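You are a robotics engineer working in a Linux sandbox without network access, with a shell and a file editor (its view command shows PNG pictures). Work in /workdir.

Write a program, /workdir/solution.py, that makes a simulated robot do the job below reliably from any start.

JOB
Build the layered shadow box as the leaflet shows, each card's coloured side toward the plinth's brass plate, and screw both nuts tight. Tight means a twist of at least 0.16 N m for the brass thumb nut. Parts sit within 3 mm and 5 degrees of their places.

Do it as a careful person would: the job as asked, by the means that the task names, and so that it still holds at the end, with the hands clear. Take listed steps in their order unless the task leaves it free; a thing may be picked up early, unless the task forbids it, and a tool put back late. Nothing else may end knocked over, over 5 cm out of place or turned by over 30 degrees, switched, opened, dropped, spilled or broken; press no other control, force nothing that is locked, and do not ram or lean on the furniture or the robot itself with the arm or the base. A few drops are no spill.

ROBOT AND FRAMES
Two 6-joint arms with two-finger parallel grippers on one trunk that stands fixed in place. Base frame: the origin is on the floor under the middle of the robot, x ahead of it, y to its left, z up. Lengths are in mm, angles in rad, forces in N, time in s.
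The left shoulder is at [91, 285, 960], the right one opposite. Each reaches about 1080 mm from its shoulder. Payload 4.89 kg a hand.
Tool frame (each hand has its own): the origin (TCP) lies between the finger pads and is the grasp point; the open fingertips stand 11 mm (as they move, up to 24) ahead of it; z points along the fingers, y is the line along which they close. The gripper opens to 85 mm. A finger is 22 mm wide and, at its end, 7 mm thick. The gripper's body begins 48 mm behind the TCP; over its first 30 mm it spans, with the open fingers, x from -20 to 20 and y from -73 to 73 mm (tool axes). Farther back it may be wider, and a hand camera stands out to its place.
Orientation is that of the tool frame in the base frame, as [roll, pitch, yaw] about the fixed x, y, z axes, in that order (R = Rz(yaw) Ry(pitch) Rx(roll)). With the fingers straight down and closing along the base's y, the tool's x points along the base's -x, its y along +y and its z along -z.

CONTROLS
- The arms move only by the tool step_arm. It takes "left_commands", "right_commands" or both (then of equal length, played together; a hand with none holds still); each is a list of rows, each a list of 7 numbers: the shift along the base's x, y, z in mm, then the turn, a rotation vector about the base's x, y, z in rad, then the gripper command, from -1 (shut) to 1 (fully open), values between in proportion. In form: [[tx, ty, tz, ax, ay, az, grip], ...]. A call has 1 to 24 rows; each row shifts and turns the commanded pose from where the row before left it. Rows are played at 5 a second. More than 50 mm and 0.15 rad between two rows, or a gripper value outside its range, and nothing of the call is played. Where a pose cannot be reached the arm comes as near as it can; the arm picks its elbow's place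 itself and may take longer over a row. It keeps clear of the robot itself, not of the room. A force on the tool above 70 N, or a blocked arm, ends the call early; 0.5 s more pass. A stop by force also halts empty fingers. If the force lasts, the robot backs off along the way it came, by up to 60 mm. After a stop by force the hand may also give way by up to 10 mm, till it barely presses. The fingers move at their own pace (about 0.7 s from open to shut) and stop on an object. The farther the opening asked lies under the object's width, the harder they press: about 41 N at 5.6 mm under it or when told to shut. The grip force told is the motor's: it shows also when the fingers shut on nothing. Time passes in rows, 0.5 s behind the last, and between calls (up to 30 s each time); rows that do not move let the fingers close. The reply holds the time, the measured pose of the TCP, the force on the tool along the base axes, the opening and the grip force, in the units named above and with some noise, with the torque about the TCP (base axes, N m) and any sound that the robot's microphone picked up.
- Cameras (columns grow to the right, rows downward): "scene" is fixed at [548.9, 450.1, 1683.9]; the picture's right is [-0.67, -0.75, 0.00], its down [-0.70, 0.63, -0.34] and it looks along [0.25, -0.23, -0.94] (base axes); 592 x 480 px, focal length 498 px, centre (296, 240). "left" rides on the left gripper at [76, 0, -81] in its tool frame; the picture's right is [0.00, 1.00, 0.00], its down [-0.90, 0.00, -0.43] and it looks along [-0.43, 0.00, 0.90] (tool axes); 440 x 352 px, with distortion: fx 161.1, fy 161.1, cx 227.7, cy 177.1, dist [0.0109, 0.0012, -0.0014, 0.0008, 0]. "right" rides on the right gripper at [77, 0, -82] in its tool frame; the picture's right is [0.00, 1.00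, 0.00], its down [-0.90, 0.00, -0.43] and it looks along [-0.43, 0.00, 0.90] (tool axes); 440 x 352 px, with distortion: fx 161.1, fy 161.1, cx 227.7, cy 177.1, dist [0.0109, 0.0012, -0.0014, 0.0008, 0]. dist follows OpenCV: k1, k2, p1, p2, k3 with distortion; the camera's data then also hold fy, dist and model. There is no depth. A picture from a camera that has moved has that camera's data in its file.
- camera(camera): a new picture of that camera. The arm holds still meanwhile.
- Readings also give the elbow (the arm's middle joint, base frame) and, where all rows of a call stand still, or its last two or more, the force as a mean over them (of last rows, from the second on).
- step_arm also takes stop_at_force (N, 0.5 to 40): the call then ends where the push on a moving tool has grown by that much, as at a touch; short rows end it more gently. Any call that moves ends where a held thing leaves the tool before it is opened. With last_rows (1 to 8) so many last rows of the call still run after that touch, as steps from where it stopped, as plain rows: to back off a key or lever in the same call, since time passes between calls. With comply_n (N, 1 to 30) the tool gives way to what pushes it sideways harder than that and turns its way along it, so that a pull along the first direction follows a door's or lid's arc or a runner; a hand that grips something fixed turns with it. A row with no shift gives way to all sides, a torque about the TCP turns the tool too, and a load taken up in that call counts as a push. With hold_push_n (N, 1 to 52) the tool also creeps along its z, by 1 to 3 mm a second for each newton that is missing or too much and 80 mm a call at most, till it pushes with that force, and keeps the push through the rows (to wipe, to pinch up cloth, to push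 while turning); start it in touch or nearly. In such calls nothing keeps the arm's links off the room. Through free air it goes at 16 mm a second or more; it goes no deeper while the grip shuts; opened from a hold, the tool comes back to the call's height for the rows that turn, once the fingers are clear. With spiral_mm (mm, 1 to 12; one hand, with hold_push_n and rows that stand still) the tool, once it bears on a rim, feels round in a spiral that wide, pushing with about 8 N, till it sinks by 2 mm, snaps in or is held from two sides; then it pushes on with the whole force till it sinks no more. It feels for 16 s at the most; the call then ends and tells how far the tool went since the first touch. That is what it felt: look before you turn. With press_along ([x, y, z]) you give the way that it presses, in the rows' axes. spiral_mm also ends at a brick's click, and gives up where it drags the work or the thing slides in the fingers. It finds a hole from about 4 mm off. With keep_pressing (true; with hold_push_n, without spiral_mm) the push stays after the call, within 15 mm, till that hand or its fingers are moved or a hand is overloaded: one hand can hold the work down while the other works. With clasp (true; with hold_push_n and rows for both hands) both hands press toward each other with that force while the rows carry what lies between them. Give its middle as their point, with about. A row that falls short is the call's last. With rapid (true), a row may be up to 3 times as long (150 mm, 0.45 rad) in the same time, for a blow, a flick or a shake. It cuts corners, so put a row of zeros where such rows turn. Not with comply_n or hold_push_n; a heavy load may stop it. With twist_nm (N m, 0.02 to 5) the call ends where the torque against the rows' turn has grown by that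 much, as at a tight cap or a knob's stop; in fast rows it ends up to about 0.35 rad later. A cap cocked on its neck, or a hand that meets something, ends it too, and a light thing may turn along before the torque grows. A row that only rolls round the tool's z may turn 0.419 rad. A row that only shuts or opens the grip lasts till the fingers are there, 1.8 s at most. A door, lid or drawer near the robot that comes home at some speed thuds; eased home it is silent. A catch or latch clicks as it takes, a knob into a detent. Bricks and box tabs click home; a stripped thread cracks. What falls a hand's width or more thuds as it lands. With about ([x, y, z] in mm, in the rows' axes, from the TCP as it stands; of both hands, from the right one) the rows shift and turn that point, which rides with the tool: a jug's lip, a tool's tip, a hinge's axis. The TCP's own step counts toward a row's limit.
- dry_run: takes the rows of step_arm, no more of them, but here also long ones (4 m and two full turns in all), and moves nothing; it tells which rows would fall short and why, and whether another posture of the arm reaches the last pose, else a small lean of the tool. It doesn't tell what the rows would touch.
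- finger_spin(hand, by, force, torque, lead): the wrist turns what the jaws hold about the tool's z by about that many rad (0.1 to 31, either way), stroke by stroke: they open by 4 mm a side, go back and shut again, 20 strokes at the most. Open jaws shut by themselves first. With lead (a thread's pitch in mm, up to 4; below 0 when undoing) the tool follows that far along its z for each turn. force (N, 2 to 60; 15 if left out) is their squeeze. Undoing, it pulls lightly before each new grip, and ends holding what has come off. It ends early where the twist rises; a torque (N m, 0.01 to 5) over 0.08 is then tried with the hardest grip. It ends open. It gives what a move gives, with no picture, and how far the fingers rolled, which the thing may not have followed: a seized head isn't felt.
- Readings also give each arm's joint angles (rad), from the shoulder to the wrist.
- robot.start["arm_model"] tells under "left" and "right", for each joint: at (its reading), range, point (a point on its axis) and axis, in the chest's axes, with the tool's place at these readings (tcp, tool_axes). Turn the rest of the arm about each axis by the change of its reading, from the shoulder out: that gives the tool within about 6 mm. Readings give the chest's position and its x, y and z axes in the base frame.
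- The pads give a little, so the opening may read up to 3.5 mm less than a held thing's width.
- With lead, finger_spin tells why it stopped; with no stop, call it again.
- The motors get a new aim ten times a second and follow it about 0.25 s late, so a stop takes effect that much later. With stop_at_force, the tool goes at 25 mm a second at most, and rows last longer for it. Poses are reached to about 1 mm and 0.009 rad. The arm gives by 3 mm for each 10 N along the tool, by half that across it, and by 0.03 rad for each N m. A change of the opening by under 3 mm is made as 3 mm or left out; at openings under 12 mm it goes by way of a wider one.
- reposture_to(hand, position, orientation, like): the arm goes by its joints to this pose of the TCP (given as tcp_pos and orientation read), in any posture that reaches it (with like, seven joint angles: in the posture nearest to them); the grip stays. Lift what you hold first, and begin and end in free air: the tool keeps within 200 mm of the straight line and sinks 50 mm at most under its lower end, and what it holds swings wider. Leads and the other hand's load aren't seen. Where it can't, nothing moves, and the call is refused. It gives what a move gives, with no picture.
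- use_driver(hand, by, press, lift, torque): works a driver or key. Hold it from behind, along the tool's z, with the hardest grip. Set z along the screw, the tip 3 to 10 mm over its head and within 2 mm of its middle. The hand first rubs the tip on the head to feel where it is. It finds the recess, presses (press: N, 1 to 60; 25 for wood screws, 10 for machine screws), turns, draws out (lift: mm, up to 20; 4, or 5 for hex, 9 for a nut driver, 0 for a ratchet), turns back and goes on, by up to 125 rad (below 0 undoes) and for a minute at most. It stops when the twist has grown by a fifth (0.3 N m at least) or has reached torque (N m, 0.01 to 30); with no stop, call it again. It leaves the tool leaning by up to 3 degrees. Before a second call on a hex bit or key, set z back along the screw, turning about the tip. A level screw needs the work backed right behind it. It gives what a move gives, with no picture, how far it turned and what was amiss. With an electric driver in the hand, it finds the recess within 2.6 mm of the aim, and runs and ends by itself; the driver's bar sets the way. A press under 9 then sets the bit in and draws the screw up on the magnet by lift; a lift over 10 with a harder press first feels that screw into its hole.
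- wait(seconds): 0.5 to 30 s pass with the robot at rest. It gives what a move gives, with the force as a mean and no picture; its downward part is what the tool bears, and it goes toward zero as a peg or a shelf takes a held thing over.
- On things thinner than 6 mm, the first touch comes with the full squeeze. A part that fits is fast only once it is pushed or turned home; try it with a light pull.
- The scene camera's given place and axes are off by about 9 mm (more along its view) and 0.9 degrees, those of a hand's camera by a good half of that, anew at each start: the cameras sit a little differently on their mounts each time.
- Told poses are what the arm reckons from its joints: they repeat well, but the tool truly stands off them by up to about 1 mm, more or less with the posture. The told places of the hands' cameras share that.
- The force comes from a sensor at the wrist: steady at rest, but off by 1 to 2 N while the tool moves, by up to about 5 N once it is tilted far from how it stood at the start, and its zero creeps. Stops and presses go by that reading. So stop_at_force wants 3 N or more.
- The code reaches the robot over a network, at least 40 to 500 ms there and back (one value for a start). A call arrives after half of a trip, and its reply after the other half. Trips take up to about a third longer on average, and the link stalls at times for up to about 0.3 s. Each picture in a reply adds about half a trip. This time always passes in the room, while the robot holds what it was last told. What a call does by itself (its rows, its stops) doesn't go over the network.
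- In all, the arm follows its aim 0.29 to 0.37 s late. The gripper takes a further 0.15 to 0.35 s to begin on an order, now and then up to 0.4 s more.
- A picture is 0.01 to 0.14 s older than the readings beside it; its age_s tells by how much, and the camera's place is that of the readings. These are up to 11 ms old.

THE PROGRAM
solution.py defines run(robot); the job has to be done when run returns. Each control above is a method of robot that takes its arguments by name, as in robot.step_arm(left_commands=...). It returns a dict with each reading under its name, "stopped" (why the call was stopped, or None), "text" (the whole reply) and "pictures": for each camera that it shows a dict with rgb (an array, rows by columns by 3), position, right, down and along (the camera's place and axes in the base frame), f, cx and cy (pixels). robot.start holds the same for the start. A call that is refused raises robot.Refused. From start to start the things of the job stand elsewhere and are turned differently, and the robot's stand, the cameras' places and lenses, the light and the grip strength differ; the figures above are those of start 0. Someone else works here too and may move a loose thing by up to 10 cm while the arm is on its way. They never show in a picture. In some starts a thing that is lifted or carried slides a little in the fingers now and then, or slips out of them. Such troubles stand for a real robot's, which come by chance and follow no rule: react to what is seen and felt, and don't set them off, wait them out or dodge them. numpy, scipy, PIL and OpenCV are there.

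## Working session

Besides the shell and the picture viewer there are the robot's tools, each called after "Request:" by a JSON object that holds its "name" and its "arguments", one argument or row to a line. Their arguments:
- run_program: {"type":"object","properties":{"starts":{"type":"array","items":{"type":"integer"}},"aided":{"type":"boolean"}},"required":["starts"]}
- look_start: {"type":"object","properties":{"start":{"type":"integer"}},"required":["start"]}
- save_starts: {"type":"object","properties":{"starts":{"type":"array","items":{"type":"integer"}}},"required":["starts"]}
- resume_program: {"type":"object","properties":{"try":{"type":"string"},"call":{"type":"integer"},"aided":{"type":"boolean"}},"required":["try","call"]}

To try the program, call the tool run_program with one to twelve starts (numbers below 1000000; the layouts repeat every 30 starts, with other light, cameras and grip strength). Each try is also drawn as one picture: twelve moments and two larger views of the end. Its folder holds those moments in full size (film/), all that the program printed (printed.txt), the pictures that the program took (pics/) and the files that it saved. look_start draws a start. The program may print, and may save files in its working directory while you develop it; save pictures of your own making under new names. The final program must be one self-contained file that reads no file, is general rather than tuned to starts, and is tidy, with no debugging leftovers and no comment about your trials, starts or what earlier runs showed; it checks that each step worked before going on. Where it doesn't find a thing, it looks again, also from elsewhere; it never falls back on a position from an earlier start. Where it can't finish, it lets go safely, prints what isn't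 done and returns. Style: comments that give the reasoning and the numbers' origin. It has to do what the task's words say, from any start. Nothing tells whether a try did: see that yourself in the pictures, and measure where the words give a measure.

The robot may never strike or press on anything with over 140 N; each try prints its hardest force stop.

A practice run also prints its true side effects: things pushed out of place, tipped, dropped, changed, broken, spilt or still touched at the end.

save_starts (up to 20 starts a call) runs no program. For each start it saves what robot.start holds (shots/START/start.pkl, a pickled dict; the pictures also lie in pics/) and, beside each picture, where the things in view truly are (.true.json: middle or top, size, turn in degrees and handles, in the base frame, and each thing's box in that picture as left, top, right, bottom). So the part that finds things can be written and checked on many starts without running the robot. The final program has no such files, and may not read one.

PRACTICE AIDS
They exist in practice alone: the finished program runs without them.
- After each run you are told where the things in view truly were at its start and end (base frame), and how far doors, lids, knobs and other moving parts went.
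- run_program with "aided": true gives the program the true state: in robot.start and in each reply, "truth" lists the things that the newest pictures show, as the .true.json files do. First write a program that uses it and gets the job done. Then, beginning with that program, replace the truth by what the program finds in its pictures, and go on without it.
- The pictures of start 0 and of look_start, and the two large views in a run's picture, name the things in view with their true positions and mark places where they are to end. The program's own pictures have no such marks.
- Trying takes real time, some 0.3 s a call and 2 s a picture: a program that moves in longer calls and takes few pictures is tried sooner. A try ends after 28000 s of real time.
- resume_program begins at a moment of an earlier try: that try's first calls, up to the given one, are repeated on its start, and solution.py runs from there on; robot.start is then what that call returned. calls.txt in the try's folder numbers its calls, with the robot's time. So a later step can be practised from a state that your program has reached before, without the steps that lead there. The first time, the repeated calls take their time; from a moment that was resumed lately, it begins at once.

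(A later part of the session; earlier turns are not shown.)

View /tmp/v.png

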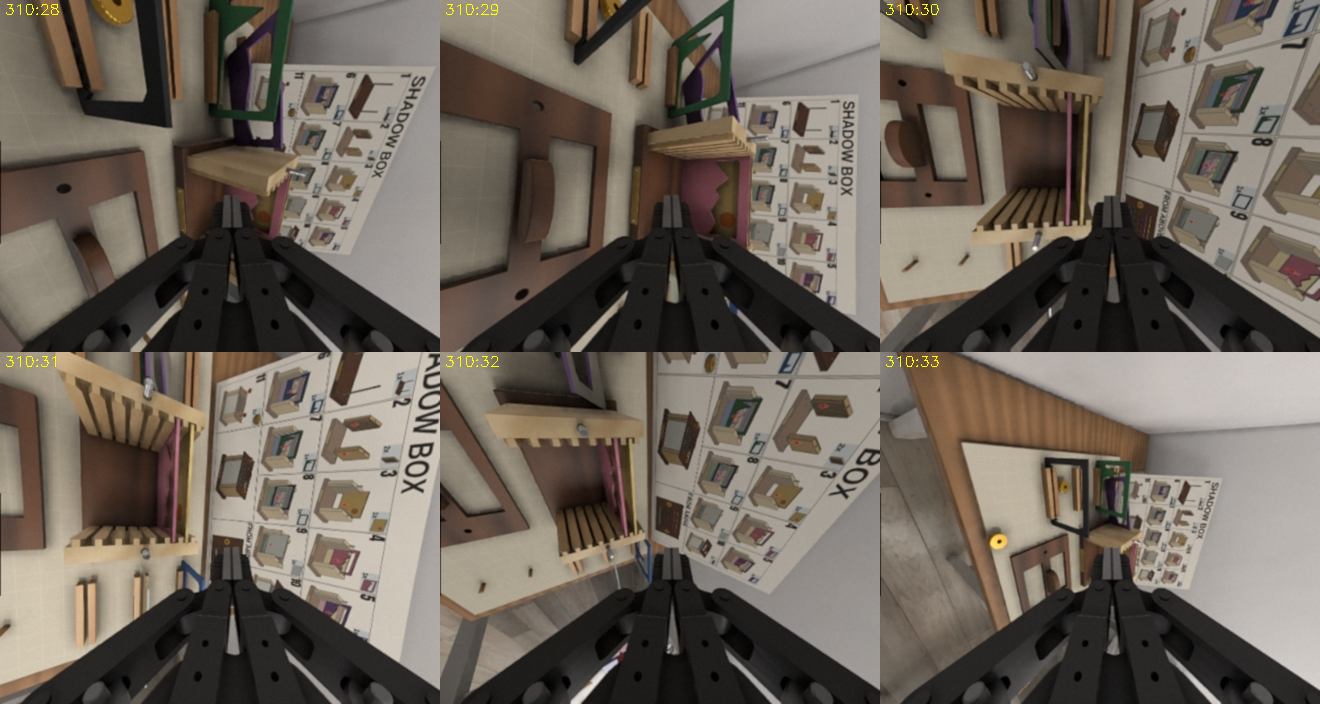

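```bash
cd /workdir; sed -n 1,215p src/a_base.py
```

```text
"""Build the layered shadow box and screw its two thumb nuts tight.

The left arm does the work, because the right one cannot reach the plinth. The right hand
serves as a second camera that sees a carried card from the front.

Lengths are in mm and angles in degrees. A pose is a 4x4 matrix in the base frame.
"""
import collections
import contextlib
import copy
import itertools
import operator

import cv2
import numpy as np
from scipy.optimize import linear_sum_assignment
from scipy.sparse.csgraph import dijkstra
from scipy.spatial.transform import Rotation


class Trouble(Exception):
    """A step did not go as planned and may be tried again."""


class Slipped(Trouble):
    """The carried part has left the fingers."""


class NoWay(Trouble):
    """The arm cannot get there without touching something."""


class GiveUp(Exception):
    """The job cannot be finished."""


# ------------------------------------------------------------------------------- geometry

X, Y, Z = np.eye(3)
DOWN = np.diag([-1.0, 1.0, -1.0, 1.0])     # fingers straight down, camera toward the robot
norm = np.linalg.norm
inv = np.linalg.inv
first = operator.itemgetter(0)             # options are tuples that begin with their merit


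def shift(x, y=None, z=None):
    """Pure translation, from three numbers or one vector; arrays give arrays of poses."""
    way = np.asarray(x, float) if y is None else np.stack(np.broadcast_arrays(x, y, z), -1)
    poses = np.tile(np.eye(4), (*way.shape[:-1], 1, 1))
    poses[..., :3, 3] = way
    return poses


def turn(axis, angle=1.0):
    """Pure rotation by the rotation vector axis * angle; arrays give arrays of poses."""
    spin = np.asarray(angle, float)[..., None] * axis
    poses = shift(0 * spin)
    poses[..., :3, :3] = Rotation.from_rotvec(spin, degrees=True).as_matrix()
    return poses


def unit(v):
    return v / np.maximum(norm(v, axis=-1, keepdims=True), 1e-9)


def carry(pose, points):
    """Points given in the pose's frame, in the base frame."""
    return np.asarray(points, float) @ pose[:3, :3].T + pose[:3, 3]


def frame(origin, z, x_hint):
    """The pose with this z axis whose x axis is nearest to x_hint."""
    pose = shift(origin)
    pose[:3, 2] = unit(np.asarray(z, float))
    pose[:3, 1] = unit(np.cross(pose[:3, 2], x_hint))
    pose[:3, 0] = np.cross(pose[:3, 1], pose[:3, 2])
    return pose


def between(a, b):
    """Translation and rotation vector, in base axes, that lead from pose a to pose b."""
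    spin = Rotation.from_matrix(b[:3, :3] @ a[:3, :3].T).as_rotvec(degrees=True)
    return b[:3, 3] - a[:3, 3], spin


def sweep(a, b, step=12.0):
    """Poses along the straight way from a to b; a degree moves the wrist by about 3 mm."""
    way, spin = between(a, b)
    share = np.linspace(0, 1, int((norm(way) + 3 * norm(spin)) / step) + 2)[:, None]
    poses = np.tile(a, (len(share), 1, 1))
    poses[:, :3, 3] += share * way
    poses[:, :3, :3] = Rotation.from_rotvec(share * spin, degrees=True).as_matrix() @ a[:3, :3]
    return poses


def tilt_of(pose):
    return np.degrees(np.arccos(np.clip(pose[2, 2], -1, 1)))


def yaw_of(pose):
    return np.degrees(np.arctan2(pose[1, 0], pose[0, 0]))


class Boxes:
    """Oriented boxes: frames (..., k, 4, 4) at their middles and half sizes (k, 3)."""

    def __init__(self, frames, half):
        self.frames, self.half = frames, half

    @staticmethod
    def of(*extents):
        """From (x0, x1, y0, y1, z0, z1) tuples."""
        ends = np.array(extents, float).reshape(-1, 3, 2)
        return Boxes(shift(ends.mean(2)), np.ptp(ends, axis=2) / 2)

    @staticmethod
    def join(sets):
        sets = sets or [Boxes.of()]
        return Boxes(np.concatenate([s.frames for s in sets], axis=-3),
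                     np.concatenate([s.half for s in sets]))

    def at(self, poses):
        return Boxes(poses[..., None, :, :] @ self.frames, self.half)

    def gaps(self, others, cap=30.0):
        """For each of this set's poses, the clearance of each box to each of the other boxes,
        at most cap. Those have one pose, or as many as this set."""
        frames = self.frames.reshape(-1, len(self.half), 4, 4)
        back = np.broadcast_to(inv(others.frames), (len(frames), len(others.half), 4, 4))
        local = np.einsum("nmij,nkj->nkmi", back[..., :3, :], frames[..., 3], optimize=True)
        rough = norm(np.maximum(abs(local) - others.half, 0), axis=-1)
        n, k, m = np.nonzero(rough - norm(self.half, axis=1)[:, None] < cap)
        # Separating-axis test on the pairs that are near: 3 + 3 face normals, 9 edge pairs.
        rel = back[n, m] @ frames[n, k]
        r, t, a, b = rel[:, :3, :3], rel[:, :3, 3], others.half[m], self.half[k]
        q = abs(r)
        i, j = [1, 2, 0], [2, 0, 1]
        edges = (abs(t[:, j, None] * r[:, i] - t[:, i, None] * r[:, j])
                 - a[:, i, None] * q[:, j] - a[:, j, None] * q[:, i]
                 - b[:, None, i] * q[:, :, j] - b[:, None, j] * q[:, :, i])
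        edges = np.where(q < 0.999, edges / np.sqrt(np.maximum(1 - q * q, 1e-6)), -np.inf)
        apart = np.hstack([abs(t) - a - np.einsum("pij,pj->pi", q, b),
                           abs(np.einsum("pij,pi->pj", r, t)) - b - np.einsum("pij,pi->pj", q, a),
                           edges.reshape(-1, 9)]).max(1)
        gaps = np.full(rough.shape, cap)
        gaps[n, k, m] = np.minimum(apart, cap)
        return gaps

    def gap(self, others, cap=30.0):
        return self.gaps(others, cap).min((1, 2), initial=cap)

    def distance(self, points):
        """From each point to the nearest box; below zero inside it."""
        least = np.full(len(points), np.inf)
        for back, half in zip(inv(self.frames), self.half):
            least = np.minimum(least, (abs(carry(back, points)) - half).max(1))
        return least

    def hit(self, eye, rays):
        """At which multiple of each ray from the eye it first enters a box."""
        least = np.full(len(rays), np.inf)
        for back, half in zip(inv(self.frames), self.half):
            start, ray = carry(back, eye), rays @ back[:3, :3].T + 1e-9
            near, far = (-half - start) / ray, (half - start) / ray
            enter, leave = np.minimum(near, far).max(1), np.maximum(near, far).min(1)
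            least = np.where((0 < enter) & (enter < np.minimum(leave, least)), enter, least)
        return least


# ------------------------------------------------------------------------------- the parts
# Sizes were measured in calibrated pictures. Each part's origin is the middle of its foot.

PLINTH_TOP = 20.0           # the brass plate is on the plinth's -y face
ROD_X, ROD_TOP = 70.0, 141.0
WALL_X, WALL_HEIGHT = 67.0, 101.0       # a wall's middle; its grooves face its own +x
CARD_HEIGHT = 100.0         # a card's coloured side is its -y face
GROOVE_PITCH = 14.0
ROOF_THICKNESS, CREST_TOP = 8.0, 38.0
NUT_COLLAR, NUT_HEAD, NUT_HEIGHT = 5.0, 10.0, 15.0      # the head's underside, middle and top
BOARD_THICKNESS = 9.0
ROOM_WALL = 350.0           # from the middle of the board's place on the table

# The leaflet's order, from the back of the box to the front.
LAYERS = ("yellow card", "pink card", "purple card", "blue card", "green card", "black card",
          "clear pane")

SOLIDS = {
    "plinth": Boxes.of((-88, 88, -62, 62, 0, PLINTH_TOP),
                       (-73, -67, -3, 3, PLINTH_TOP, ROD_TOP), (67, 73, -3, 3, PLINTH_TOP, ROD_TOP)),
    "wall": Boxes.of((-10, 4, -56, 56, 0, WALL_HEIGHT), (-10, 10, -52, 52, 0, WALL_HEIGHT)),
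    "card": Boxes.of((-62, 62, -1.5, 1.5, 0, CARD_HEIGHT)),
    "roof": Boxes.of(*((-88, 88, y0, y1, 0, ROOF_THICKNESS) for y0, y1 in ((-9, 9), (-62, -48), (48, 62))),
                     (-88, -50, -62, 62, 0, ROOF_THICKNESS), (50, 88, -62, 62, 0, ROOF_THICKNESS),
                     (-26, 26, -6, 6, ROOF_THICKNESS, CREST_TOP)),
    "nut": Boxes.of((-12, 12, -12, 12, 0, NUT_HEIGHT)),
    "holder": Boxes.of((-44, 44, -10, -2, 0, 14), (-44, 44, 2, 10, 0, 14)),
    "pin": Boxes.of((-3, 3, -3, 3, 0, 21)),
    # The board's origin is the middle of its top, with x pointing away from the robot.
    "board": Boxes.of((-180, 180, -255, 255, -BOARD_THICKNESS, 0)),
    # The table's origin lies under the board's; the room's wall runs along its left edge.
    "table": Boxes.of((-200, 400, -280, 340, -40, 0), (-900, 600, ROOM_WALL, 450, -700, 1200)),
    # The leaflet's origin is the middle of its lower edge; x runs up its leaning face.
    "leaflet": Boxes.of((0, 305, -210, 210, -10, 0)),
}
GRIP_WIDTH = {"wall": 20.0, "card": 3.0, "roof": 12.0, "nut": 24.0}

# The flat parts as slabs: a frame in the middle with y across the large faces, and the size.
SLABS = {"card": (shift(0, 0, CARD_HEIGHT / 2), (124, 3, CARD_HEIGHT)),
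         "wall": (shift(0, 0, WALL_HEIGHT / 2) @ turn(Z, 90), (104, 20, WALL_HEIGHT)),
         "roof": (shift(0, 0, ROOF_THICKNESS / 2) @ turn(X, 90), (176, ROOF_THICKNESS, 124))}


class Thing:
    def __init__(self, name, kind, pose):
        self.name, self.kind, self.pose = name, kind, pose
```

```bash
cd /workdir; sed -n 1,440p src/c_job.py
```

```text
# ------------------------------------------------------------------------------- the scene


class World:
    """What is known of the things on the table, and the latest readings."""

    def __init__(self, robot):
        self.robot = robot
        self.readings = robot.start
        self.things = []
        self.built = {}             # parts on the plinth -> their poses in the plinth's frame
        self.left, self.right = Arm(self, "left"), Arm(self, "right")

    def all(self, kind):
        return [thing for thing in self.things if thing.kind == kind]

    def one(self, kind):
        return self.all(kind)[0]

    @property
    def room_wall(self):
        return self.one("table").place[1] + ROOM_WALL if self.all("table") else np.inf

    def family(self, thing):
        """The thing with all that is built on it."""
        return [thing, *self.built] if thing.kind == "plinth" else [thing]

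    def astray(self, part):
        """Whether a wall, a card or the roof neither stands on the board nor is built in."""
        return part.kind in SLABS and part not in self.built and (
            tilt_of(part.pose) > 7 or abs(part.place[2] - self.one("board").place[2]) > 5)

    def put(self, thing, pose):
        """Note a thing's pose; what is built on the plinth goes with the plinth."""
        thing.pose = pose
        if thing.kind == "plinth":
            for part, seat in self.built.items():
                part.pose = pose @ seat

    @contextlib.contextmanager
    def supposing(self, poses):
        """Plan for a while as if these things had these poses."""
        real = {thing: thing.pose for thing in self.things}
        for thing, pose in poses.items():
            self.put(thing, pose)
        try:
            yield
        finally:
            for thing, pose in real.items():
                thing.pose = pose

    def obstacles(self, arm, *without, other_at=None):
        """All things but these, and the other arm as it is or as it will be."""
        other = (self.right if arm is self.left else self.left).boxes(other_at)
        return Boxes.join([Boxes(other.frames[0], other.half + 15)]
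                          + [thing.boxes for thing in self.things if thing not in without])


# ------------------------------------------------------------------------------- grasps

OPEN = {"wall": 38.0, "card": 20.0, "roof": 30.0, "nut": 32.0}
AJAR = {**OPEN, "card": 14.0}                                   # to let go between other parts
WIDE = {"wall": 56.0, "card": 24.0, "roof": 36.0, "nut": 32.0}      # to come from aslant
LIFT = {"wall": 40.0, "card": 26.0, "roof": 30.0, "nut": 25.0}     # clears pin or holder


class Grasps:
    """One way, or an array of ways, to take a part.

    tool: the tool's pose in the part's frame as the part lies.
    hold: the part's pose in the tool's frame once the pads have squared it up.
    width: how thick the part is there, if it is not taken across its top.
    """

    def __init__(self, part, tool, hold, penalty, width=None):
        self.part, self.tool, self.hold, self.penalty = part, tool, hold, penalty
        self.by_top, self.width = width is None, width or GRIP_WIDTH[part.kind]
        self.opening = (OPEN if self.by_top else WIDE)[part.kind]

    def __getitem__(self, index):
        return Grasps(self.part, self.tool[index], self.hold[index], self.penalty[index],
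                      None if self.by_top else self.width)

    @property
    def pose(self):
        return self.part.pose @ self.tool

    @property
    def over(self):
        """The tool's pose in the part's frame with the fingers just clear of the part."""
        if not self.by_top:
            return self.tool @ shift(-30 * Z)
        return self.tool @ self.hold @ shift((36 if self.part.kind == "card" else 50) * Z) @ inv(self.hold)


def top_grasps(part, deeper=0):
    """Grasps across the top of a wall, card or roof.

    The pads lie flat on both faces, so the tool may lean within the part's plane. That
    shortens the reach and keeps the forearm off the room's wall. A card also has 4 degrees
    of play in its holder, and tipping it toward the robot adds reach.
    """
    heading, height, depth, most, offsets, tips = {
        "card": (0, CARD_HEIGHT - 6, 15, 50, range(-45, 46, 15), (0, -3.5, 3.5)),
        "wall": (90, WALL_HEIGHT - 10, 19, 30, (0,), (0,)),
        "roof": (0, CREST_TOP - 12, 11, 20, (0,), (0,))}[part.kind]
    side, lean, offset, tip = np.array(list(itertools.product(
        (0, 180), range(-most, most + 1, 10), offsets, tips)), float).T
    tool = (turn(Z, heading + side) @ shift(offset, 0, height) @ turn(Y, lean) @ DOWN
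            @ shift(0, 0, depth + deeper - fingertip(GRIP_WIDTH[part.kind])))
    return Grasps(part, turn(X, tip) @ tool, inv(tool),
                  0.12 * abs(lean) + 0.1 * abs(offset) + abs(tip))


def nut_grasps(nut, heading, lean=0.0, tip=0.0, aside=0.0, depth=6.5):
    """Grasps across a nut's head.

    The tool leans from the nut's axis about the closing line, and the closing line is tipped
    out of the head's plane, which the squeeze makes good by tipping the nut. The head's
    middle lies `depth` inside the fingertips and `aside` of the pads' middle.
    """
    head = shift(0, 0, NUT_HEAD) @ turn(Z, heading)
    tool = turn(Y, lean) @ DOWN @ shift(-aside, 0, depth - fingertip(GRIP_WIDTH["nut"]))
    penalty = 0.05 * abs(lean) + 0.2 * abs(tip) + 0.2 * abs(aside) + 0.5 * abs(depth - 6.5)
    return Grasps(nut, head @ turn(X, tip) @ tool, inv(head @ tool), penalty + 0 * heading, GRIP_WIDTH["nut"])


def edge_grasps(part, edge, side, offset, lean, tip=0.0, aside=0.0, depth=16.0):
    """Grasps across a slab's faces at one of its edges, numbered round from the top.

    Where there is little room under the edge, the tool is tipped about it, so that one finger
    slips under it like a shovel. `offset` along the edge and `aside` between the pads are
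    shares of the room that there is.
    """
    slab, (width, thickness, height) = SLABS[part.kind]
    edge, side = np.floor(edge), np.floor(side)
    along, out = np.where(edge % 2, height, width) / 2, np.where(edge % 2, width, height) / 2
    rim = slab @ turn(Y, 90 * edge) @ shift(offset * (along - 8), 0, out) @ turn(Y, lean) @ turn(Z, 180 * side) @ DOWN
    corner, tool = shift(0, np.sign(tip) * thickness / 2, 0), shift(0, 0, depth - fingertip(thickness))
    tipped = corner @ turn(X, -tip) @ inv(corner) @ shift(0, aside * (WIDE[part.kind] - thickness) / 2, 0)
    penalty = 0.2 * abs(tip) + 0.08 * abs(lean) + 2 * abs(aside) + 0.6 * (16 - depth) + 5 * (edge > 0)
    return Grasps(part, rim @ tipped @ tool, inv(rim @ tool), penalty, thickness)


def rim_grasps(part):
    """Grasps all round the edges of a slab that is in free air."""
    return edge_grasps(part, *np.array(list(itertools.product(
        range(4), (0, 1), np.linspace(-0.8, 0.8, 7), (-30, 0, 30)))).T)


def bar_grasps(card, face, side, offset, lean, depth):
    """Grasps across the bar over a card's window, from either face, with one finger in the window."""
    tool = (shift(offset, 0, CARD_HEIGHT - 6) @ turn(X, 90 + 180 * np.floor(face)) @ turn(Z, 180 * np.floor(side))
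            @ turn(Y, lean) @ DOWN @ shift(0, 0, depth - fingertip(12)))
    return Grasps(card, tool, inv(tool), 12 + 0.1 * abs(lean) + 0.05 * abs(offset) + (8 - depth), 12.0)


def search(rate, limits, dice, repeats=2):
    """The best (merit, numbers) within these limits. In a tight place the free grasps are few,
    so they are drawn at random, again and again around the best so far."""
    low, high = np.array(limits, float).T
    numbers = dice.uniform(low, high, (4000, len(low)))
    for spread in (0.12, 0.09, 0.06, 0.04, 0.03, 0.02, 0.01, 0.0):
        merit = rate(*numbers.T)
        elite = numbers[np.argsort(-merit)[:25]]
        around = np.repeat(elite, 16, axis=0)
        around += spread * (high - low) * dice.normal(size=around.shape) * (dice.random(around.shape) < 0.7)
        numbers = np.vstack([elite, np.clip(around, low, high - 1e-6)])
    best = merit.max(), elite[0]
    return max(best, search(rate, limits, dice, repeats - 1), key=first) if repeats and -6 < best[0] < 0 else best


# ------------------------------------------------------------------------------- the job

# How high over its seat a part first meets a rod or a groove, and where it waits to be looked
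# at: high enough for a part that has slid by 10 mm in the fingers.
MOUTH = {"wall": ROD_TOP - PLINTH_TOP, "card": WALL_HEIGHT, "roof": 20.0, "nut": 12.0}
HOVER = {kind: height + (9 if kind == "nut" else 16) for kind, height in MOUTH.items()}


def wall_seat(end):
    return shift(end * WALL_X, 0, PLINTH_TOP) @ turn(Z, 90 + 90 * end)


def card_seat(layer):
    return shift(0, GROOVE_PITCH * (3 - layer), PLINTH_TOP)


def nut_seat(end):
    return shift(end * ROD_X, 0, PLINTH_TOP + WALL_HEIGHT + ROOF_THICKNESS)


ROOF_SEAT = shift(0, 0, PLINTH_TOP + WALL_HEIGHT)
NUT_BITE = 6.0      # how high over the roof a nut takes the thread, whose pitch is 1 mm
TWIST = 0.22        # N m: the 0.16 asked for, with a reserve for the wrist sensor's error
PARK = {"left": shift(500, 370, 1080) @ DOWN, "right": shift(480, -250, 1050) @ DOWN}


def both(one, other):
    """Joint merit of two stages: a fault in either outweighs any ease."""
    faults = np.minimum(one, 0) + np.minimum(other, 0)
    return np.where(faults < 0, faults, one + other)


class Job:
    def __init__(self, robot):
        self.world = World(robot)
        self.arm, self.helper = self.world.left, self.world.right
        self.sight = Sight(self.world)
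        self.seats = {}             # parts -> their poses in the plinth's frame
        self.taken_from = {}        # parts -> where they last rested
        self.turns = collections.Counter()      # nuts -> their turns on the rods
        self.misses = []            # tool poses at which a grasp has failed
        self.dice = np.random.default_rng(0)

    @property
    def plinth(self):
        return self.world.one("plinth")

    # -- choosing

    def rate(self, stages, opening, *ignored, helper_at=None):
        """Merit of each of several ways for the left hand, given as arrays of tool poses to
        pass. It is below zero for a way that touches something or is out of reach, and the
        lower the worse, so that a search can climb out."""
        spare = np.min([self.arm.spare(poses) for poses in stages], axis=0)
        gap = np.full(len(spare), -30.0)
        fixed = self.world.obstacles(self.arm, *ignored, other_at=helper_at)
        near = np.flatnonzero(spare > -30)
        for k in range(0, len(near), 200):
            some = near[k:k + 200]
            gap[some] = np.min([self.arm.boxes(poses[some], opening).gap(fixed, 10.0)
                                for poses in stages], axis=0)
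        fault = np.minimum(gap - 1.0, 0) + 0.5 * np.minimum(spare, 0)
        ease = 30 + 2 * np.minimum(gap, 3) + 0.5 * gap + 0.35 * np.minimum(spare, 25)
        return np.where(fault < 0, fault, ease)

    def lift(self, grasps):
        """The way that frees the gripped part; one that lies astray may be deep in the box."""
        if self.world.astray(grasps.part):
            return 130 * Z
        return LIFT[grasps.part.kind] * ((grasps.pose @ grasps.hold)[..., :3, 2] if grasps.by_top else Z)

    def rate_taking(self, grasps):
        part, poses = grasps.part, grasps.pose
        merit = self.rate([poses, part.pose @ grasps.over, shift(self.lift(grasps)) @ poses], grasps.opening, part)
        merit = np.where(merit > 0, np.maximum(merit - grasps.penalty, 0.01 * merit), merit)
        for miss in self.misses:
            merit[(merit > 0) & (norm((poses - miss) * (40, 40, 40, 1), axis=(1, 2)) < 16)] *= 0.6
        return merit

    def rate_fitting(self, part, holds, seat):
        over = shift(HOVER[part.kind] * Z) @ self.plinth.pose @ seat @ inv(holds)
        helper_at = (PARK["right"] if part.kind == "wall" else self.sight.post)[None]
        merit = self.rate([over], OPEN[part.kind], part, helper_at=helper_at)
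        if part.kind != "card":
            return merit
        lowered = shift(0, 0, -self.room_under(over)) @ over
        return both(merit, np.minimum(self.rate([lowered], AJAR["card"], part, helper_at=helper_at), 0))

    def room_under(self, poses):
        """The fingers do not fit between two cards, so they may sink to 3 mm over the walls' tops."""
        tips = (poses @ shift(fingertip(0) * Z))[..., 2, 3] - 11 * abs(poses[..., 2, 0])
        return tips - (self.plinth.pose @ ROOF_SEAT)[2, 3] - 3

    def choose_top_grasp(self, part, seats):
        """The best (merit, grasp, seat) for moving a wall, card or roof to one of the seats."""
        grasps = top_grasps(part)
        taking = self.rate_taking(grasps)
        options = []
        for seat in seats:
            merit = both(taking, self.rate_fitting(part, grasps.hold, seat))
            options.append((merit.max(), grasps[np.argmax(merit)], seat))
        return max(options, key=first)

    def choose_any_grasp(self, part):
        """The best (merit, grasp) for just picking up a wall, card or roof, however it lies."""
        def rate_edges(*numbers):
            grasps = edge_grasps(part, *numbers)
            clear = gripper_boxes(grasps.opening).at(grasps.tool).gap(SOLIDS[part.kind], 3.0)
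            return both(self.rate_taking(grasps), 2 * (clear - 1))

        # Tipped by more than 55 degrees, the pads would push the part out.
        limits = (0, 4), (0, 2), (-1, 1), (-50, 50), (-55, 55), (-1, 1), (6, 16)
        merit, numbers = search(rate_edges, limits, self.dice)
        options = [(merit, edge_grasps(part, *numbers))]
        if part.name in SKYLINES:
            merit, numbers = search(lambda *numbers: self.rate_taking(bar_grasps(part, *numbers)),
                                    ((0, 2), (0, 2), (-36, 36), (-35, 35), (0.4, 8)), self.dice)
            options.append((merit, bar_grasps(part, *numbers)))
        return max(options, key=first)

    def choose_nut_grasp(self, nut, rests):
        """The best (merit, grasp, rest) for moving a nut to one of the resting poses."""
        def rate_setting(holds):
            return np.array([self.rate([shift(up * Z) @ rest @ inv(holds) for up in (1, 30)], OPEN["nut"], nut)
                             for rest in rests])

        def rate(*numbers):
            grasps = nut_grasps(nut, *numbers)
            taking, setting = self.rate_taking(grasps), np.full(len(numbers[0]), -100.0)
            some = np.argsort(-taking)[:150]
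            setting[some] = rate_setting(grasps.hold[some]).max(0)
            return both(taking, setting)

        merit, numbers = search(rate, ((-20, 380), (-170, 170), (-15, 15), (-6, 6), (2, 7.5)), self.dice)
        grasp = nut_grasps(nut, *numbers)
        return merit, grasp, rests[np.argmax(rate_setting(grasp.hold[None]))]

    # -- taking and setting down

    def park(self, arm):
        arm.travel(PARK[arm.hand])

    def grip(self, arm, grasp):
        """Grip the part, after a last look at one that has been out of sight for long."""
        part = grasp.part
        arm.travel(part.pose @ grasp.over, grasp.opening)
        if not self.world.astray(part) and not self.sight.confirm(part):
            raise Trouble(f"the {part.name} is not where it was")
        arm.settle(part.pose @ grasp.over, fingertip(grasp.width) * Z)
        self.misses.append(grasp.pose)
        way = between(part.pose @ grasp.over, grasp.pose)[0]
        if arm.feel(way, 6) and between(arm.pose, grasp.pose)[0] @ unit(way) > 2:
            raise Trouble(f"the fingers met something on their way to the {part.name}")
        arm.grip(0.0)
        # A part that the pads have to tip holds them apart until it is lifted.
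        tip = norm(between(grasp.tool, inv(grasp.hold))[1])
        if not -2 < arm.opening - grasp.width < 2 + 0.35 * tip:
            raise Trouble(f"the fingers closed to {arm.opening:.1f} mm on the {part.name}")
        self.misses.pop()
        arm.load, arm.hold, part.dropped = part, grasp.hold, None
        proper = part.kind == "nut" or grasp.by_top and not self.world.astray(part)
        arm.first_hold = grasp.hold if proper else None

    def take(self, grasp):
        self.grip(self.arm, grasp)
        self.taken_from[grasp.part], lift = grasp.part.pose, self.lift(grasp)
        if self.arm.play(self.arm.rows(lift, step=10.0) + self.arm.rows(), stop_at_force=25):
            raise Trouble(f"the {grasp.part.name} is caught on something")

    def hover(self, seat):
        """Bring the load over its seat, and correct by what the cameras show of both."""
        arm = self.arm

        def goal():
            return shift(HOVER[arm.load.kind] * Z) @ self.plinth.pose @ seat @ inv(arm.hold)

        for look in range(4):
            arm.travel(goal())
            if not self.sight.check_load() and look == 0:
                self.sight.find_again(self.plinth, self.plinth.pose)
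                continue
            way, spin = between(arm.pose, goal())
            if norm(way * (1, 1, 0.25)) < 3 and norm(spin) < 1.5:
                arm.settle(goal(), arm.hold[:3, 3])
                return
        raise Trouble(f"the {arm.load.name} does not come to rest over its place")

    def off_seat(self, part, seat):
        """The way from the seat to the part."""
        return part.place - (self.plinth.pose @ seat)[:3, 3]

    def lower(self, seat, height, force, speed=25.0):
        """Lower the load to this height over its seat, or until it touches.

        The joints' play lets the tool stray by 2 mm as it starts to sink. So it is steered
        back between short steps, down to where the load meets its rod or its grooves.
        """
        arm, load = self.arm, self.arm.load
        for _ in range(6):
            off = self.off_seat(load, seat)
            if off[2] > MOUTH[load.kind] + 1 and arm.feel(-off * (1, 1, 0) - 4 * Z, force, speed):
                return
        arm.feel((height - self.off_seat(load, seat)[2]) * Z, force, speed)

    def thread(self, seat, height, enough, force, speed):
        """Lower the load down its rod to this height over its seat. If it stops short of
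        `enough`, press lightly and circle until its hole finds the rod."""
        arm, load = self.arm, self.arm.load
        for _ in range(4):
            self.lower(seat, height, force, speed)
            if self.off_seat(load, seat)[2] < enough:
                # The circling may have dragged the plinth along.
                self.world.put(self.plinth, shift(self.off_seat(load, seat) * (1, 1, 0)) @ self.plinth.pose)
                return
            arm.play(arm.rows() * 3, hold_push_n=6, spiral_mm=4 if load.kind == "wall" else 3,
                     press_along=[0, 0, -1])
        raise Trouble(f"the {load.name} does not go onto its rod")

    def thread_roof(self, seat):
        """Lower the roof down both rods. Pressed on a rod's tip it would swing round in the pads,
        so it only taps, in rings whose spacing is about the holes' play of 1.25 mm."""
        arm, roof = self.arm, self.arm.load
        taps = [(0, 0)] + [(1.35 * ring, 60 * k / ring) for ring in (1, 2) for k in range(6 * ring)]
        for yaw, (radius, heading) in [*zip([0] * 19, taps), *itertools.product((0.8, -0.8), taps[:7])]:
            aim = seat @ turn(Z, heading) @ shift(radius * X) @ turn(Z, yaw - heading)
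            # Not quite down: landing flat on both walls gives a hard knock.
            height = min(self.off_seat(roof, seat)[2] + 9, HOVER["roof"])
            arm.follow([shift(height * Z) @ self.plinth.pose @ aim @ inv(arm.hold)], step=5.0)
            self.lower(aim, 3.0, 3, 4.0)
            if self.off_seat(roof, seat)[2] < 13:
                self.world.put(self.plinth, self.plinth.pose @ aim @ inv(seat))
                return
        raise Trouble("the roof does not go onto its rods")

    def back_off(self, distance=35.0):
        """Draw the hand away: straight up, or by the way that leaves more room."""
        arm, pose = self.arm, self.arm.pose
        behind, home = -pose[:3, 2], unit((Posture(1, pose[None]).shoulder - pose[:3, 3]) * (1, 1, 0))
        ways = distance * unit(np.array([Z] if arm.load else [Z, Z + behind, behind, Z + 0.4 * home]))
        fixed = self.world.obstacles(arm, arm.load)
        merit = []
        for way in ways:
            poses = sweep(pose, shift(way) @ pose, 5.0)[1:]
            room = np.minimum(arm.boxes(poses).gap(fixed, 3.0), arm.spare(poses) + 3)
            merit.append(room.mean() - 0.1 * len(merit))
        arm.follow([shift(ways[np.argmax(merit)]) @ pose], step=15.0)

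    def press_home(self, part):
        """Push the part down with the shut fingertips, and feel whether it is in its seat.
        A wall is pushed beside its rod. No part is let go more than 20 mm over its seat."""
        arm, grasps, seat = self.arm, top_grasps(part), self.seats[part]
        self.world.built[part], part.pose = seat, self.plinth.pose @ seat
        top = carry(part.pose, {"wall": (-3, 22, WALL_HEIGHT), "card": (0, 0, CARD_HEIGHT),
                                "roof": (0, 0, CREST_TOP)}[part.kind])
        poses = np.array([frame(top, pose[:3, 2], pose[:3, 0]) for pose in grasps.pose])
        corners = shift(11 * np.sign(poses[:, 2, 0].round(1)), 0, -fingertip(0))    # the lower one touches
        poses = poses @ corners
        best = np.argmax(self.rate([shift(up * Z) @ poses for up in (8, 28)], 12.0, part) - 3 * grasps.penalty)
        arm.travel(shift(28 * Z) @ poses[best], 0.0)
        arm.feel(-34 * Z, 7, speed=8.0)
        height = (arm.pose @ inv(corners[best]))[2, 3] - top[2]
        if abs(height) > 2.5:
            del self.world.built[part]
            part.pose = shift(max(height, 0) * Z) @ part.pose
        self.back_off()
        return part in self.world.built
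```

```bash
cd /workdir; sed -n 441,909p src/c_job.py
```

```text
    # -- mishaps

    def attempt(self, step, part):
        """Do a step with a part until it works; after a mishap get clear and find the part again."""
        guesses = None
        for _ in range(10):
            try:
                if guesses is not None:
                    self.recover(part, guesses)
                    guesses = None
                return step(part)
            except Slipped as trouble:
                print(f"Looking for it, because {trouble}.")
                guesses = self.landings(part)
            except Trouble as trouble:
                print(f"Trying again, because {trouble}.")
                guesses = [part.pose] if guesses is None else guesses
        raise GiveUp(f"ten attempts with the {part.name} have failed")

    def landings(self, part):
        """Where a part may be that has just slipped: back where it was, or in its seat. Of the
        parts that fall from elsewhere, only a nut stays about as it comes down."""
        seats = [self.plinth.pose @ self.seats[part]] if part in self.seats else []
        near = [pose for pose in [self.taken_from[part], *seats] if norm((pose[:3, 3] - part.place)[:2]) < 15
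                and part.place[2] - pose[2, 3] < HOVER[part.kind] + 20]
        part.pose = part.dropped = shift((self.world.one("board").place[2] - part.place[2]) * Z) @ part.pose
        return near or [part.pose] * (part.kind == "nut")

    def at_seat(self, part):
        return (part in self.seats and tilt_of(part.pose) < 7
                and norm(self.off_seat(part, self.seats[part]) * (1, 1, 0.2)) < 4)

    def recover(self, part, guesses):
        arm, world = self.arm, self.world
        if arm.load or self.helper.load:
            self.back_off(15.0)
            return
        arm.grip(max(arm.opening, AJAR[part.kind]))
        self.back_off()
        if part in world.built:
            self.sight.find_again(self.plinth, self.plinth.pose)
            return
        part.pose = guesses[-1] if guesses else part.pose
        if not (self.at_seat(part) and part.kind != "nut"
                and np.isfinite(self.sight.height_over_seat(part, self.seats[part]))):
            world.built.pop(part, None)
            self.park(self.helper)
            self.sight.find_again(part, *guesses)
        if self.at_seat(part) and part.kind != "nut":
            self.press_home(part)

    # -- changing the hold

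    def meeting(self, giver, taker, grasps):
        """The giver's pose and one of these grasps for passing the load over the front of the
        board, or None if there is no room for that."""
        world, dice, part = self.world, self.dice, giver.load
        # The robot keeps its hands about 40 mm apart.
        fingers = gripper_boxes(grasps.opening)
        apart = np.flatnonzero(fingers.at(grasps.tool).gap(fingers.at(inv(giver.hold)), 60.0) > 45)
        if not len(apart):
            return None
        grasps = grasps[dice.choice(apart, 20000)]
        poses = world.one("board").pose @ shift(dice.uniform((-140, -190, 170), (-60, 0, 290), (20000, 3)))
        poses[:, :3, :3] = Rotation.from_quat(dice.normal(size=(20000, 4))).as_matrix()
        poses = poses @ shift(-part.middle)
        giving = poses @ inv(giver.hold)
        stages = {giver: (giving, giving @ shift(-40 * Z)), taker: (poses @ grasps.tool, poses @ grasps.over)}
        merit = np.min([arm.spare(stage) for arm in stages for stage in stages[arm]], axis=0)
        merit = np.where(merit > 8, merit.clip(0, 30) - grasps.penalty
                         - 8 * sum(stages[arm][0][:, 2, 2] for arm in stages), -np.inf)
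        best = np.argsort(-merit)[:300]
        things, taking = self.sight.blinds(part), [taker.boxes(stage[best], grasps.opening) for stage in stages[taker]]
        free = (np.isfinite(merit[best]) & np.all([boxes.gap(things) > 20 for boxes in taking], axis=0)
                & (giver.laden(giving[best], grasps.opening).gap(world.obstacles(giver, part)) > 25)
                & (taking[0].gap(giver.boxes(giving[best]), 60.0) > 44))
        if not free.any():
            return None
        choice = dice.choice(best[free][:3])
        return giving[choice], grasps[choice]

    def hand_over(self, giver, taker, wanted):
        """Pass the load to the other hand, by one of the wanted grasps or else by any."""
        part = giver.load
        self.park(taker)
        plan = self.meeting(giver, taker, wanted) or self.meeting(giver, taker, rim_grasps(part))
        if plan is None:
            raise Trouble(f"there is no room to pass the {part.name} from hand to hand")
        giving, grasp = plan
        giver.travel(giving)
        try:
            self.grip(taker, grasp)
        except Trouble:
            taker.grip(grasp.opening)
            taker.follow([part.pose @ grasp.over], step=15.0)
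            raise
        giver.release(grasp.opening)
        giver.follow([giver.pose @ shift(-40 * Z)], step=15.0)

    def show(self, part):
        """Hold the part's front toward the right arm, and let its camera measure the hold."""
        arm = self.arm
        self.park(self.helper)
        yaw, height = np.array(list(itertools.product(range(0, 360, 20), (290, 330)))).T
        poses = self.world.one("board").pose @ shift(-100, -40, height) @ turn(Z, yaw) @ DOWN
        free = (arm.laden(poses, arm.opening).gap(self.world.obstacles(arm, part)) > 12) & (arm.spare(poses) > 8)
        facing = (poses @ arm.hold @ SLABS[part.kind][0])[:, :3, 1] @ (0.6, 0.8, 0)
        arm.travel(poses[np.argmax(3 * free + facing - height / 400)])
        self.sight.measure_hold()
        self.park(self.helper)

    def fitting_grasps(self, part):
        grasps = top_grasps(part)
        return grasps[self.rate_fitting(part, grasps.hold, self.seats[part]) > 0]

    def helping_grasps(self, part):
        """Grasps for the right hand that leave room for the left one at the part's top."""
        grasps = rim_grasps(part)
        fingers = gripper_boxes(grasps.opening)
        left = fingers.at(self.fitting_grasps(part).tool)
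        return grasps[np.array([left.gap(fingers.at(tool), 60.0).max() > 50 for tool in grasps.tool])]

    def regrasp(self, part):
        """Measure a makeshift hold. If the part cannot be fitted by it, the right hand takes the
        part, and the left one takes it back by its top."""
        arm, helper = self.arm, self.helper
        for _ in range(5):
            if helper.load:
                self.hand_over(helper, arm, self.fitting_grasps(part))
            self.show(part)
            # The pads lie flat on the part's faces, which tells more than the pictures do.
            tool, top = inv(arm.hold), top_grasps(part).tool[0]
            flat = 1 - abs(top[:3, 1].round())
            hold = inv(frame(*(flat * tool[:3, k] for k in (3, 2, 0))))
            lower = ((top - tool) @ shift(fingertip(0) * Z))[2, 3]
            if (max(map(norm, between(hold, arm.hold))) < 8 and tilt_of(tool) > 120 and lower < 16
                    and self.rate_fitting(part, hold[None], self.seats[part])[0] > 0):
                arm.hold = arm.first_hold = hold
                return
            self.hand_over(arm, helper, self.helping_grasps(part))
        raise Trouble(f"the {part.name} is still not held by its top")

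    # -- walls, cards and roof

    def fit(self, part):
        """Take a wall, a card or the roof to its seat."""
        arm = self.arm
        if part in self.world.built:        # it has slipped right into its seat
            return
        if not (arm.load or self.helper.load):
            seats = [self.seats[part]] + [self.seats[part] @ turn(Z, 180)] * (part.kind == "roof")
            merit, grasp, self.seats[part] = self.choose_top_grasp(part, seats)
            if merit < 0:
                self.park(self.helper)
                merit, grasp = self.choose_any_grasp(part)
            if merit < -1:
                self.sight.find_again(part)     # something else may have passed for it
                raise Trouble(f"the fingers cannot get at the {part.name}")
            self.take(grasp)
        if not arm.load or arm.first_hold is None:
            self.regrasp(part)
        seat = self.seats[part]
        self.hover(seat)
        if part.kind == "wall":
            # One that stops lower than 20 mm has slid in the fingers or stands on its dowels,
            # and drops home when it is let go.
            self.thread(seat, 1.0, 20.0, 8, 25.0)
        elif part.kind == "roof":
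            self.thread_roof(seat)
        else:
            self.lower_card(seat)
        arm.release(AJAR[part.kind])
        part.pose = self.plinth.pose @ seat
        self.back_off()
        # Close to the camera, things look up to 2 mm higher than they are.
        if self.sight.height_over_seat(part, seat) > 2 and not self.press_home(part):
            raise Trouble(f"the {part.name} does not sit in its place")

    def lower_card(self, seat):
        """Lower the card as far as the fingers may go; it slides the last bit down its grooves."""
        arm, over = self.arm, self.arm.pose
        room = self.room_under(over)
        self.lower(seat, self.off_seat(arm.load, seat)[2] - room, 6)
        if over[2, 3] - arm.pose[2, 3] < room - 1.5:
            arm.follow([over], step=10.0)
            raise Trouble(f"the {arm.load.name} does not go into its grooves")

    # -- the plinth

    def within_reach(self, pose, reserve):
        """Whether all that is left can be fitted to a plinth in this pose, with this reserve."""
        parts = [part for part in self.seats if part not in self.world.built and part.kind != "nut"
                 and self.rate_taking(top_grasps(part)).max() > 0]
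        with self.world.supposing({self.plinth: shift(reserve * X) @ pose}):
            return all(self.choose_top_grasp(part, [self.seats[part]])[0] > 0 for part in parts)

    def better_plinth_pose(self):
        """Where the plinth should stand, or None if it stands well enough.

        It has to face roughly toward or away from the robot, for the right hand to see the
        cards go in, and the grooves at its back must be within reach.
        """
        board = self.world.one("board").pose
        now = inv(board) @ self.plinth.pose
        askew = (yaw_of(now) + 90 + 180) % 360 - 180
        if min(abs(askew), 180 - abs(askew)) < 25 and self.within_reach(self.plinth.pose, 3):
            return None
        for x in np.arange(min(now[0, 3], 80), -40, -5):
            pose = board @ shift(x, 0, 0) @ turn(Z, -90 if abs(askew) < 120 else 90)
            if self.within_reach(pose, 14):     # a dragged plinth lags and springs back by up to 10 mm
                return pose
        raise GiveUp("there is no place for the plinth within reach")

    def plinth_way(self, goal):
        """Plinth poses to the goal: slide to where there is most room, turn, slide on."""
        start, world = self.plinth.pose, self.world
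        fixed = Boxes.join([thing.boxes for thing in world.things if thing not in world.built
                            and thing.kind in ("holder", "pin", "card", "wall", "leaflet")])
        ways = []
        for x, y in itertools.product(range(-36, 25, 6), (-6, 0, 6)):
            arrive, leave = start.copy(), shift(x, y, 0) @ goal
            arrive[:3, 3] = leave[:3, 3]
            stops = [start, arrive, leave, goal] if norm(between(start, goal)[1]) > 10 else [start, goal]
            way = np.concatenate([sweep(a, b, 25.0)[1:] for a, b in zip(stops, stops[1:])])
            boxes = SOLIDS["plinth"].at(way)
            # Nudging the loose roof does no harm, as it is looked for again before it is taken.
            room = boxes.gap(fixed, 6.0).min() + 0.3 * boxes.gap(world.one("roof").boxes, 4.0).min()
            ways.append((room - 0.01 * np.hypot(x, y), way))
        return max(ways, key=first)[1]

    def drag_plinth(self, wall):
        """Slide the plinth to a better place; the wall on its rod and pegs is the handle."""
        arm = self.arm
        for _ in range(4):
            goal = self.better_plinth_pose()
            if goal is None:
                return
            way = self.plinth_way(goal) @ self.world.built[wall]
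            grasps = top_grasps(wall, deeper=15)
            reach = np.min([arm.spare(pose @ grasps.tool) for pose in way], axis=0)
            merit = both(self.rate_taking(grasps), np.minimum(reach, 25))
            if merit.max() < 0:
                break
            self.grip(arm, grasps[np.argmax(merit)])
            poses = [arm.pose, *(way @ inv(arm.hold))]
            rows = [row for a, b in zip(poses, poses[1:]) for row in arm.rows(*between(a, b), 6.0, 3.0)]
            arm.play(rows + arm.rows() * 2, stop_at_force=30)
            dragged = arm.pose @ arm.hold @ inv(self.world.built[wall])
            self.world.put(self.plinth, shift(*dragged[:2, 3], goal[2, 3]) @ turn(Z, yaw_of(dragged)))
            arm.release(OPEN["wall"])
            self.back_off(60.0)
            self.sight.find_again(self.plinth, self.plinth.pose)
        if self.better_plinth_pose() is not None:
            raise GiveUp("the plinth cannot be brought within reach")

    # -- the nuts

    def spin_grasp(self, nut):
        """The best (merit, grasp) along the nut's axis, as turning it needs."""
        grasps = nut_grasps(nut, np.arange(0.0, 360, 10))
        merit = self.rate_taking(grasps) - Posture(1, grasps.pose).roll / 90
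        return merit.max(), grasps[np.argmax(merit)]

    def free_spot(self, nut):
        """An open place on the board from which the nut is easy to take."""
        board = self.world.one("board")
        grid = np.array([(x, y) for x in range(-140, 1, 20) for y in range(-220, 221, 20)])
        spots = np.array([board.pose @ shift(x, y, 0) for x, y in grid])
        fixed = self.world.obstacles(self.arm, nut, board, self.world.one("table"))
        room = Boxes.of((-12, 12, -12, 12, 0, 120)).at(spots).gap(fixed, 70.0)
        reach = self.arm.spare(shift(30 * Z) @ spots @ DOWN)
        merit = room + 2 * np.minimum(room, 35) + np.minimum(reach, 40) - 0.1 * norm(grid - (-110, 0), axis=1)
        return spots[np.argmax(merit)]

    def plan_staging(self, nut):
        """The best (merit, grasp, rest) for moving a nut to the open, upright if possible.

        If the fingers can only get at its underside, it is first laid on its side, with its
        top toward the robot or sideways, so that the next grasp can stand it up. Where there
        is no room for that either, it is moved as it lies.
        """
        spot, spins = self.free_spot(nut), turn(Z, np.arange(0, 360, 20))
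        choices = [spins[::3]]
        if tilt_of(nut.pose) > 60:
            # The pads stand out past a nut on its side, so it is let go 3 mm over the board.
            choices += [shift(15 * Z) @ turn(Z, heading) @ turn(Y, -90) @ spins @ shift(-NUT_HEAD * Z)
                        for heading in (0, 80, -80)]
        if tilt_of(nut.pose) > 8 and norm(nut.place - spot[:3, 3]) > 40:
            lying = shift(-nut.place) @ nut.pose
            choices.append(spins[::3] @ shift(-carry(lying, OUTLINES["nut"].point)[:, 2].min() * Z) @ lying)
        for stances in choices:
            plan = self.choose_nut_grasp(nut, spot @ stances)
            if plan[0] > 0:
                break
        return plan

    def rake(self, nut):
        """Draw a nut 45 mm toward the open with one finger of the wide open hand, which reaches
        farther than a grasp does."""
        arm, homeward = self.arm, unit(self.free_spot(nut)[:3, 3] - nut.place)

        def stages(side, *numbers):
            aside = np.sign(side) * (85 - OPEN["nut"]) / 2
            hook = nut_grasps(nut, *numbers).pose @ shift(0, aside, fingertip(OPEN["nut"]) - fingertip(85))
            pull = unit((hook @ shift(0, aside, 0) - hook)[..., :3, 3] * (1, 1, 0))
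            return [shift(30 * Z) @ hook, hook, shift(45 * pull) @ hook], pull @ homeward

        def rate(*numbers):
            poses, gain = stages(*numbers)
            return both(self.rate(poses, 85.0, nut), 30 * (gain - 0.5))

        merit, numbers = search(rate, ((-1, 1), (-20, 380), (-80, 80), (-20, 20), (-6, 6), (1.5, 7.5)), self.dice)
        if merit < -4:      # the hand's boxes have about that much air in their corners
            raise GiveUp("a nut lies where the fingers cannot get at it")
        over, hook, end = stages(*numbers)[0]
        arm.travel(over, 85.0)
        arm.settle(over)
        arm.feel(between(arm.pose, hook)[0], 4, speed=10.0)
        arm.feel(between(hook, end)[0], 6, speed=15.0)
        guess = shift(between(hook, arm.pose)[0] * (1, 1, 0)) @ nut.pose
        self.back_off()
        self.sight.find_again(nut, guess)

    def stage_nut(self, nut):
        """Move a nut that lies askew or in a tight place to the open."""
        merit, grasp, rest = self.plan_staging(nut)
        if merit < 0:
            self.rake(nut)
            return
        self.take(grasp)
        self.arm.travel(shift(25 * Z) @ rest @ inv(grasp.hold))
        self.arm.feel(-24 * Z, 4, speed=15.0)
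        self.arm.release(OPEN["nut"] + 4)
        nut.pose = rest
        self.back_off()
        self.sight.find_again(nut, rest)

    def rescue_nuts(self):
        """Fetch the nuts that can be taken now but that the finished box would shut in."""
        finished = {part: self.plinth.pose @ seat for part, seat in self.seats.items() if part.kind != "nut"}
        for nut in self.world.all("nut"):
            with self.world.supposing(finished):
                later = self.plan_staging(nut)[0]
            if later < 80 and self.plan_staging(nut)[0] > max(later + 4, 70):
                self.attempt(self.stage_nut, nut)

    def spin(self, direction, **options):
        """Turn the nut on its rod of pitch 1 until the robot tells why it stopped; returns
        that and the turns made. One call makes about three turns."""
        turns = 0.0
        for _ in range(4):
            reply = self.world.robot.finger_spin(hand="left", by=31 * direction, lead=direction, **options)
            turns += abs(reply["fingers rolled"]) / (2 * np.pi)
            stopped = self.arm.take(reply)
            if stopped:
                break
        return str(stopped), turns

    def put_on_rod(self, nut):
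        arm = self.arm
        if arm.load is None:
            for _ in range(6):
                merit, grasp = self.spin_grasp(nut)
                if merit > 35 and tilt_of(nut.pose) < 8:        # 35 leaves about 2 mm of room
                    break
                self.stage_nut(nut)
            else:
                raise Trouble("the nut does not come to stand upright")
            self.take(grasp)
        # The nut is round, so the tool may come to the rod with any roll.
        seat = inv(self.plinth.pose) @ shift((self.plinth.pose @ self.seats[nut])[:3, 3])
        self.seats[nut] = seat @ inv(frame(np.zeros(3), Z, (inv(arm.hold) @ inv(DOWN))[:3, 0]))
        self.hover(self.seats[nut])
        self.thread(self.seats[nut], 3.5, NUT_BITE + 2.5, 3, 6.0)
        self.turns[nut] = 0.0

    def fit_nut(self, nut):
        arm = self.arm
        if arm.load is None and self.at_seat(nut):      # an earlier attempt has left it on its rod
            nut.pose = shift(max(NUT_BITE - self.turns[nut], 0) * Z) @ self.plinth.pose @ self.seats[nut]
            self.grip(arm, self.spin_grasp(nut)[1])
        else:
            self.put_on_rod(nut)
        arm.load = None
        stopped, turns = self.spin(1, force=15, torque=TWIST)
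        self.turns[nut] += turns
        arm.asked = OPEN["nut"]
        if "torque asked for" not in stopped or arm.opening < GRIP_WIDTH["nut"]:
            raise Trouble("the nut has not come tight")
        if self.turns[nut] < NUT_BITE - 1.5:
            self.spin(-1, force=30)
            arm.grip(0.0)
            arm.load = nut
            raise Trouble("the nut jammed before it was down")
        self.world.built[nut], nut.pose = self.seats[nut], self.plinth.pose @ self.seats[nut]
        self.back_off()

    # -- all of it

    def build(self):
        world, sight = self.world, self.sight
        self.park(self.helper)
        sight.survey()
        shoulder = Posture(1, DOWN[None]).shoulder
        ends = sorted((1, -1), key=lambda e: norm((self.plinth.pose @ wall_seat(e))[:3, 3] - shoulder))
        walls = sorted(world.all("wall"), key=lambda wall: wall.place[0])
        cards = sorted(world.all("card"), key=lambda card: LAYERS.index(card.name))
        self.seats = {**{wall: wall_seat(end) for wall, end in zip(walls, ends)},
                      **{card: card_seat(layer) for layer, card in enumerate(cards)},
                      world.one("roof"): ROOF_SEAT}
        self.rescue_nuts()
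        self.attempt(self.fit, walls[0])
        self.attempt(self.drag_plinth, walls[0])
        self.attempt(self.fit, walls[1])
        sight.calibrate_right([sight.watch()])
        for card in cards:
            self.attempt(self.fit, card)
        self.park(self.helper)
        sight.find_nuts([], 12)
        self.rescue_nuts()
        self.attempt(self.fit, world.one("roof"))
        self.park(self.helper)
        sight.find_nuts([], 12)
        for nut, end in zip(world.all("nut"), ends):
            self.seats[nut] = nut_seat(end)
            self.attempt(self.fit_nut, nut)
        if len(world.all("nut")) < 2:
            raise GiveUp("a nut is nowhere to be seen")

    def bring_back(self, arm):
        """Bring the load over where it came from, or else low over a free place on the board."""
        part, back = arm.load, self.taken_from[arm.load]
        if arm.first_hold is not None and tilt_of(back) < 7:
            goal = shift(LIFT[part.kind] * Z) @ back @ inv(arm.hold)
        else:
            x, y, yaw = np.array(list(itertools.product(range(-130, 1, 30), range(-200, 201, 40), range(0, 360, 30)))).T
            height = 20 + max(carry(arm.hold, OUTLINES[part.name].point)[:, 2].max(), fingertip(0))
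            poses = self.world.one("board").pose @ shift(x, y, height) @ turn(Z, yaw) @ DOWN
            room = arm.laden(poses, OPEN[part.kind]).gap(self.world.obstacles(arm, part, self.world.one("board")))
            goal = poses[np.argmax(np.minimum(room, arm.spare(poses)))]
        arm.travel(goal)

    def withdraw(self):
        """Set down what a hand still holds, and take both hands clear of the work."""
        for arm in sorted((self.helper, self.arm), key=lambda arm: arm.load is not None):
            with contextlib.suppress(Trouble):
                if arm.load:
                    self.bring_back(arm)
            with contextlib.suppress(Trouble):
                if arm.load:
                    arm.feel(-300 * Z, 4)
                    arm.release(OPEN[arm.load.kind])
                    arm.follow([arm.pose @ shift(-30 * Z)], step=15.0)
            with contextlib.suppress(Trouble):
                self.park(arm)


def run(robot):
    job = Job(robot)
    try:
        job.build()
    except Exception as reason:     # whatever has gone wrong, the hands have to let go safely
        left = collections.Counter(("wall", "wall", *LAYERS, "roof", "nut", "nut"))
        left.subtract(part.name for part in job.world.built)
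        print(f"Stopped, because {reason}. Not fitted: {', '.join(left.elements())}.")
    else:
        print("The shadow box is built and both nuts are tight.")
    job.withdraw()
```

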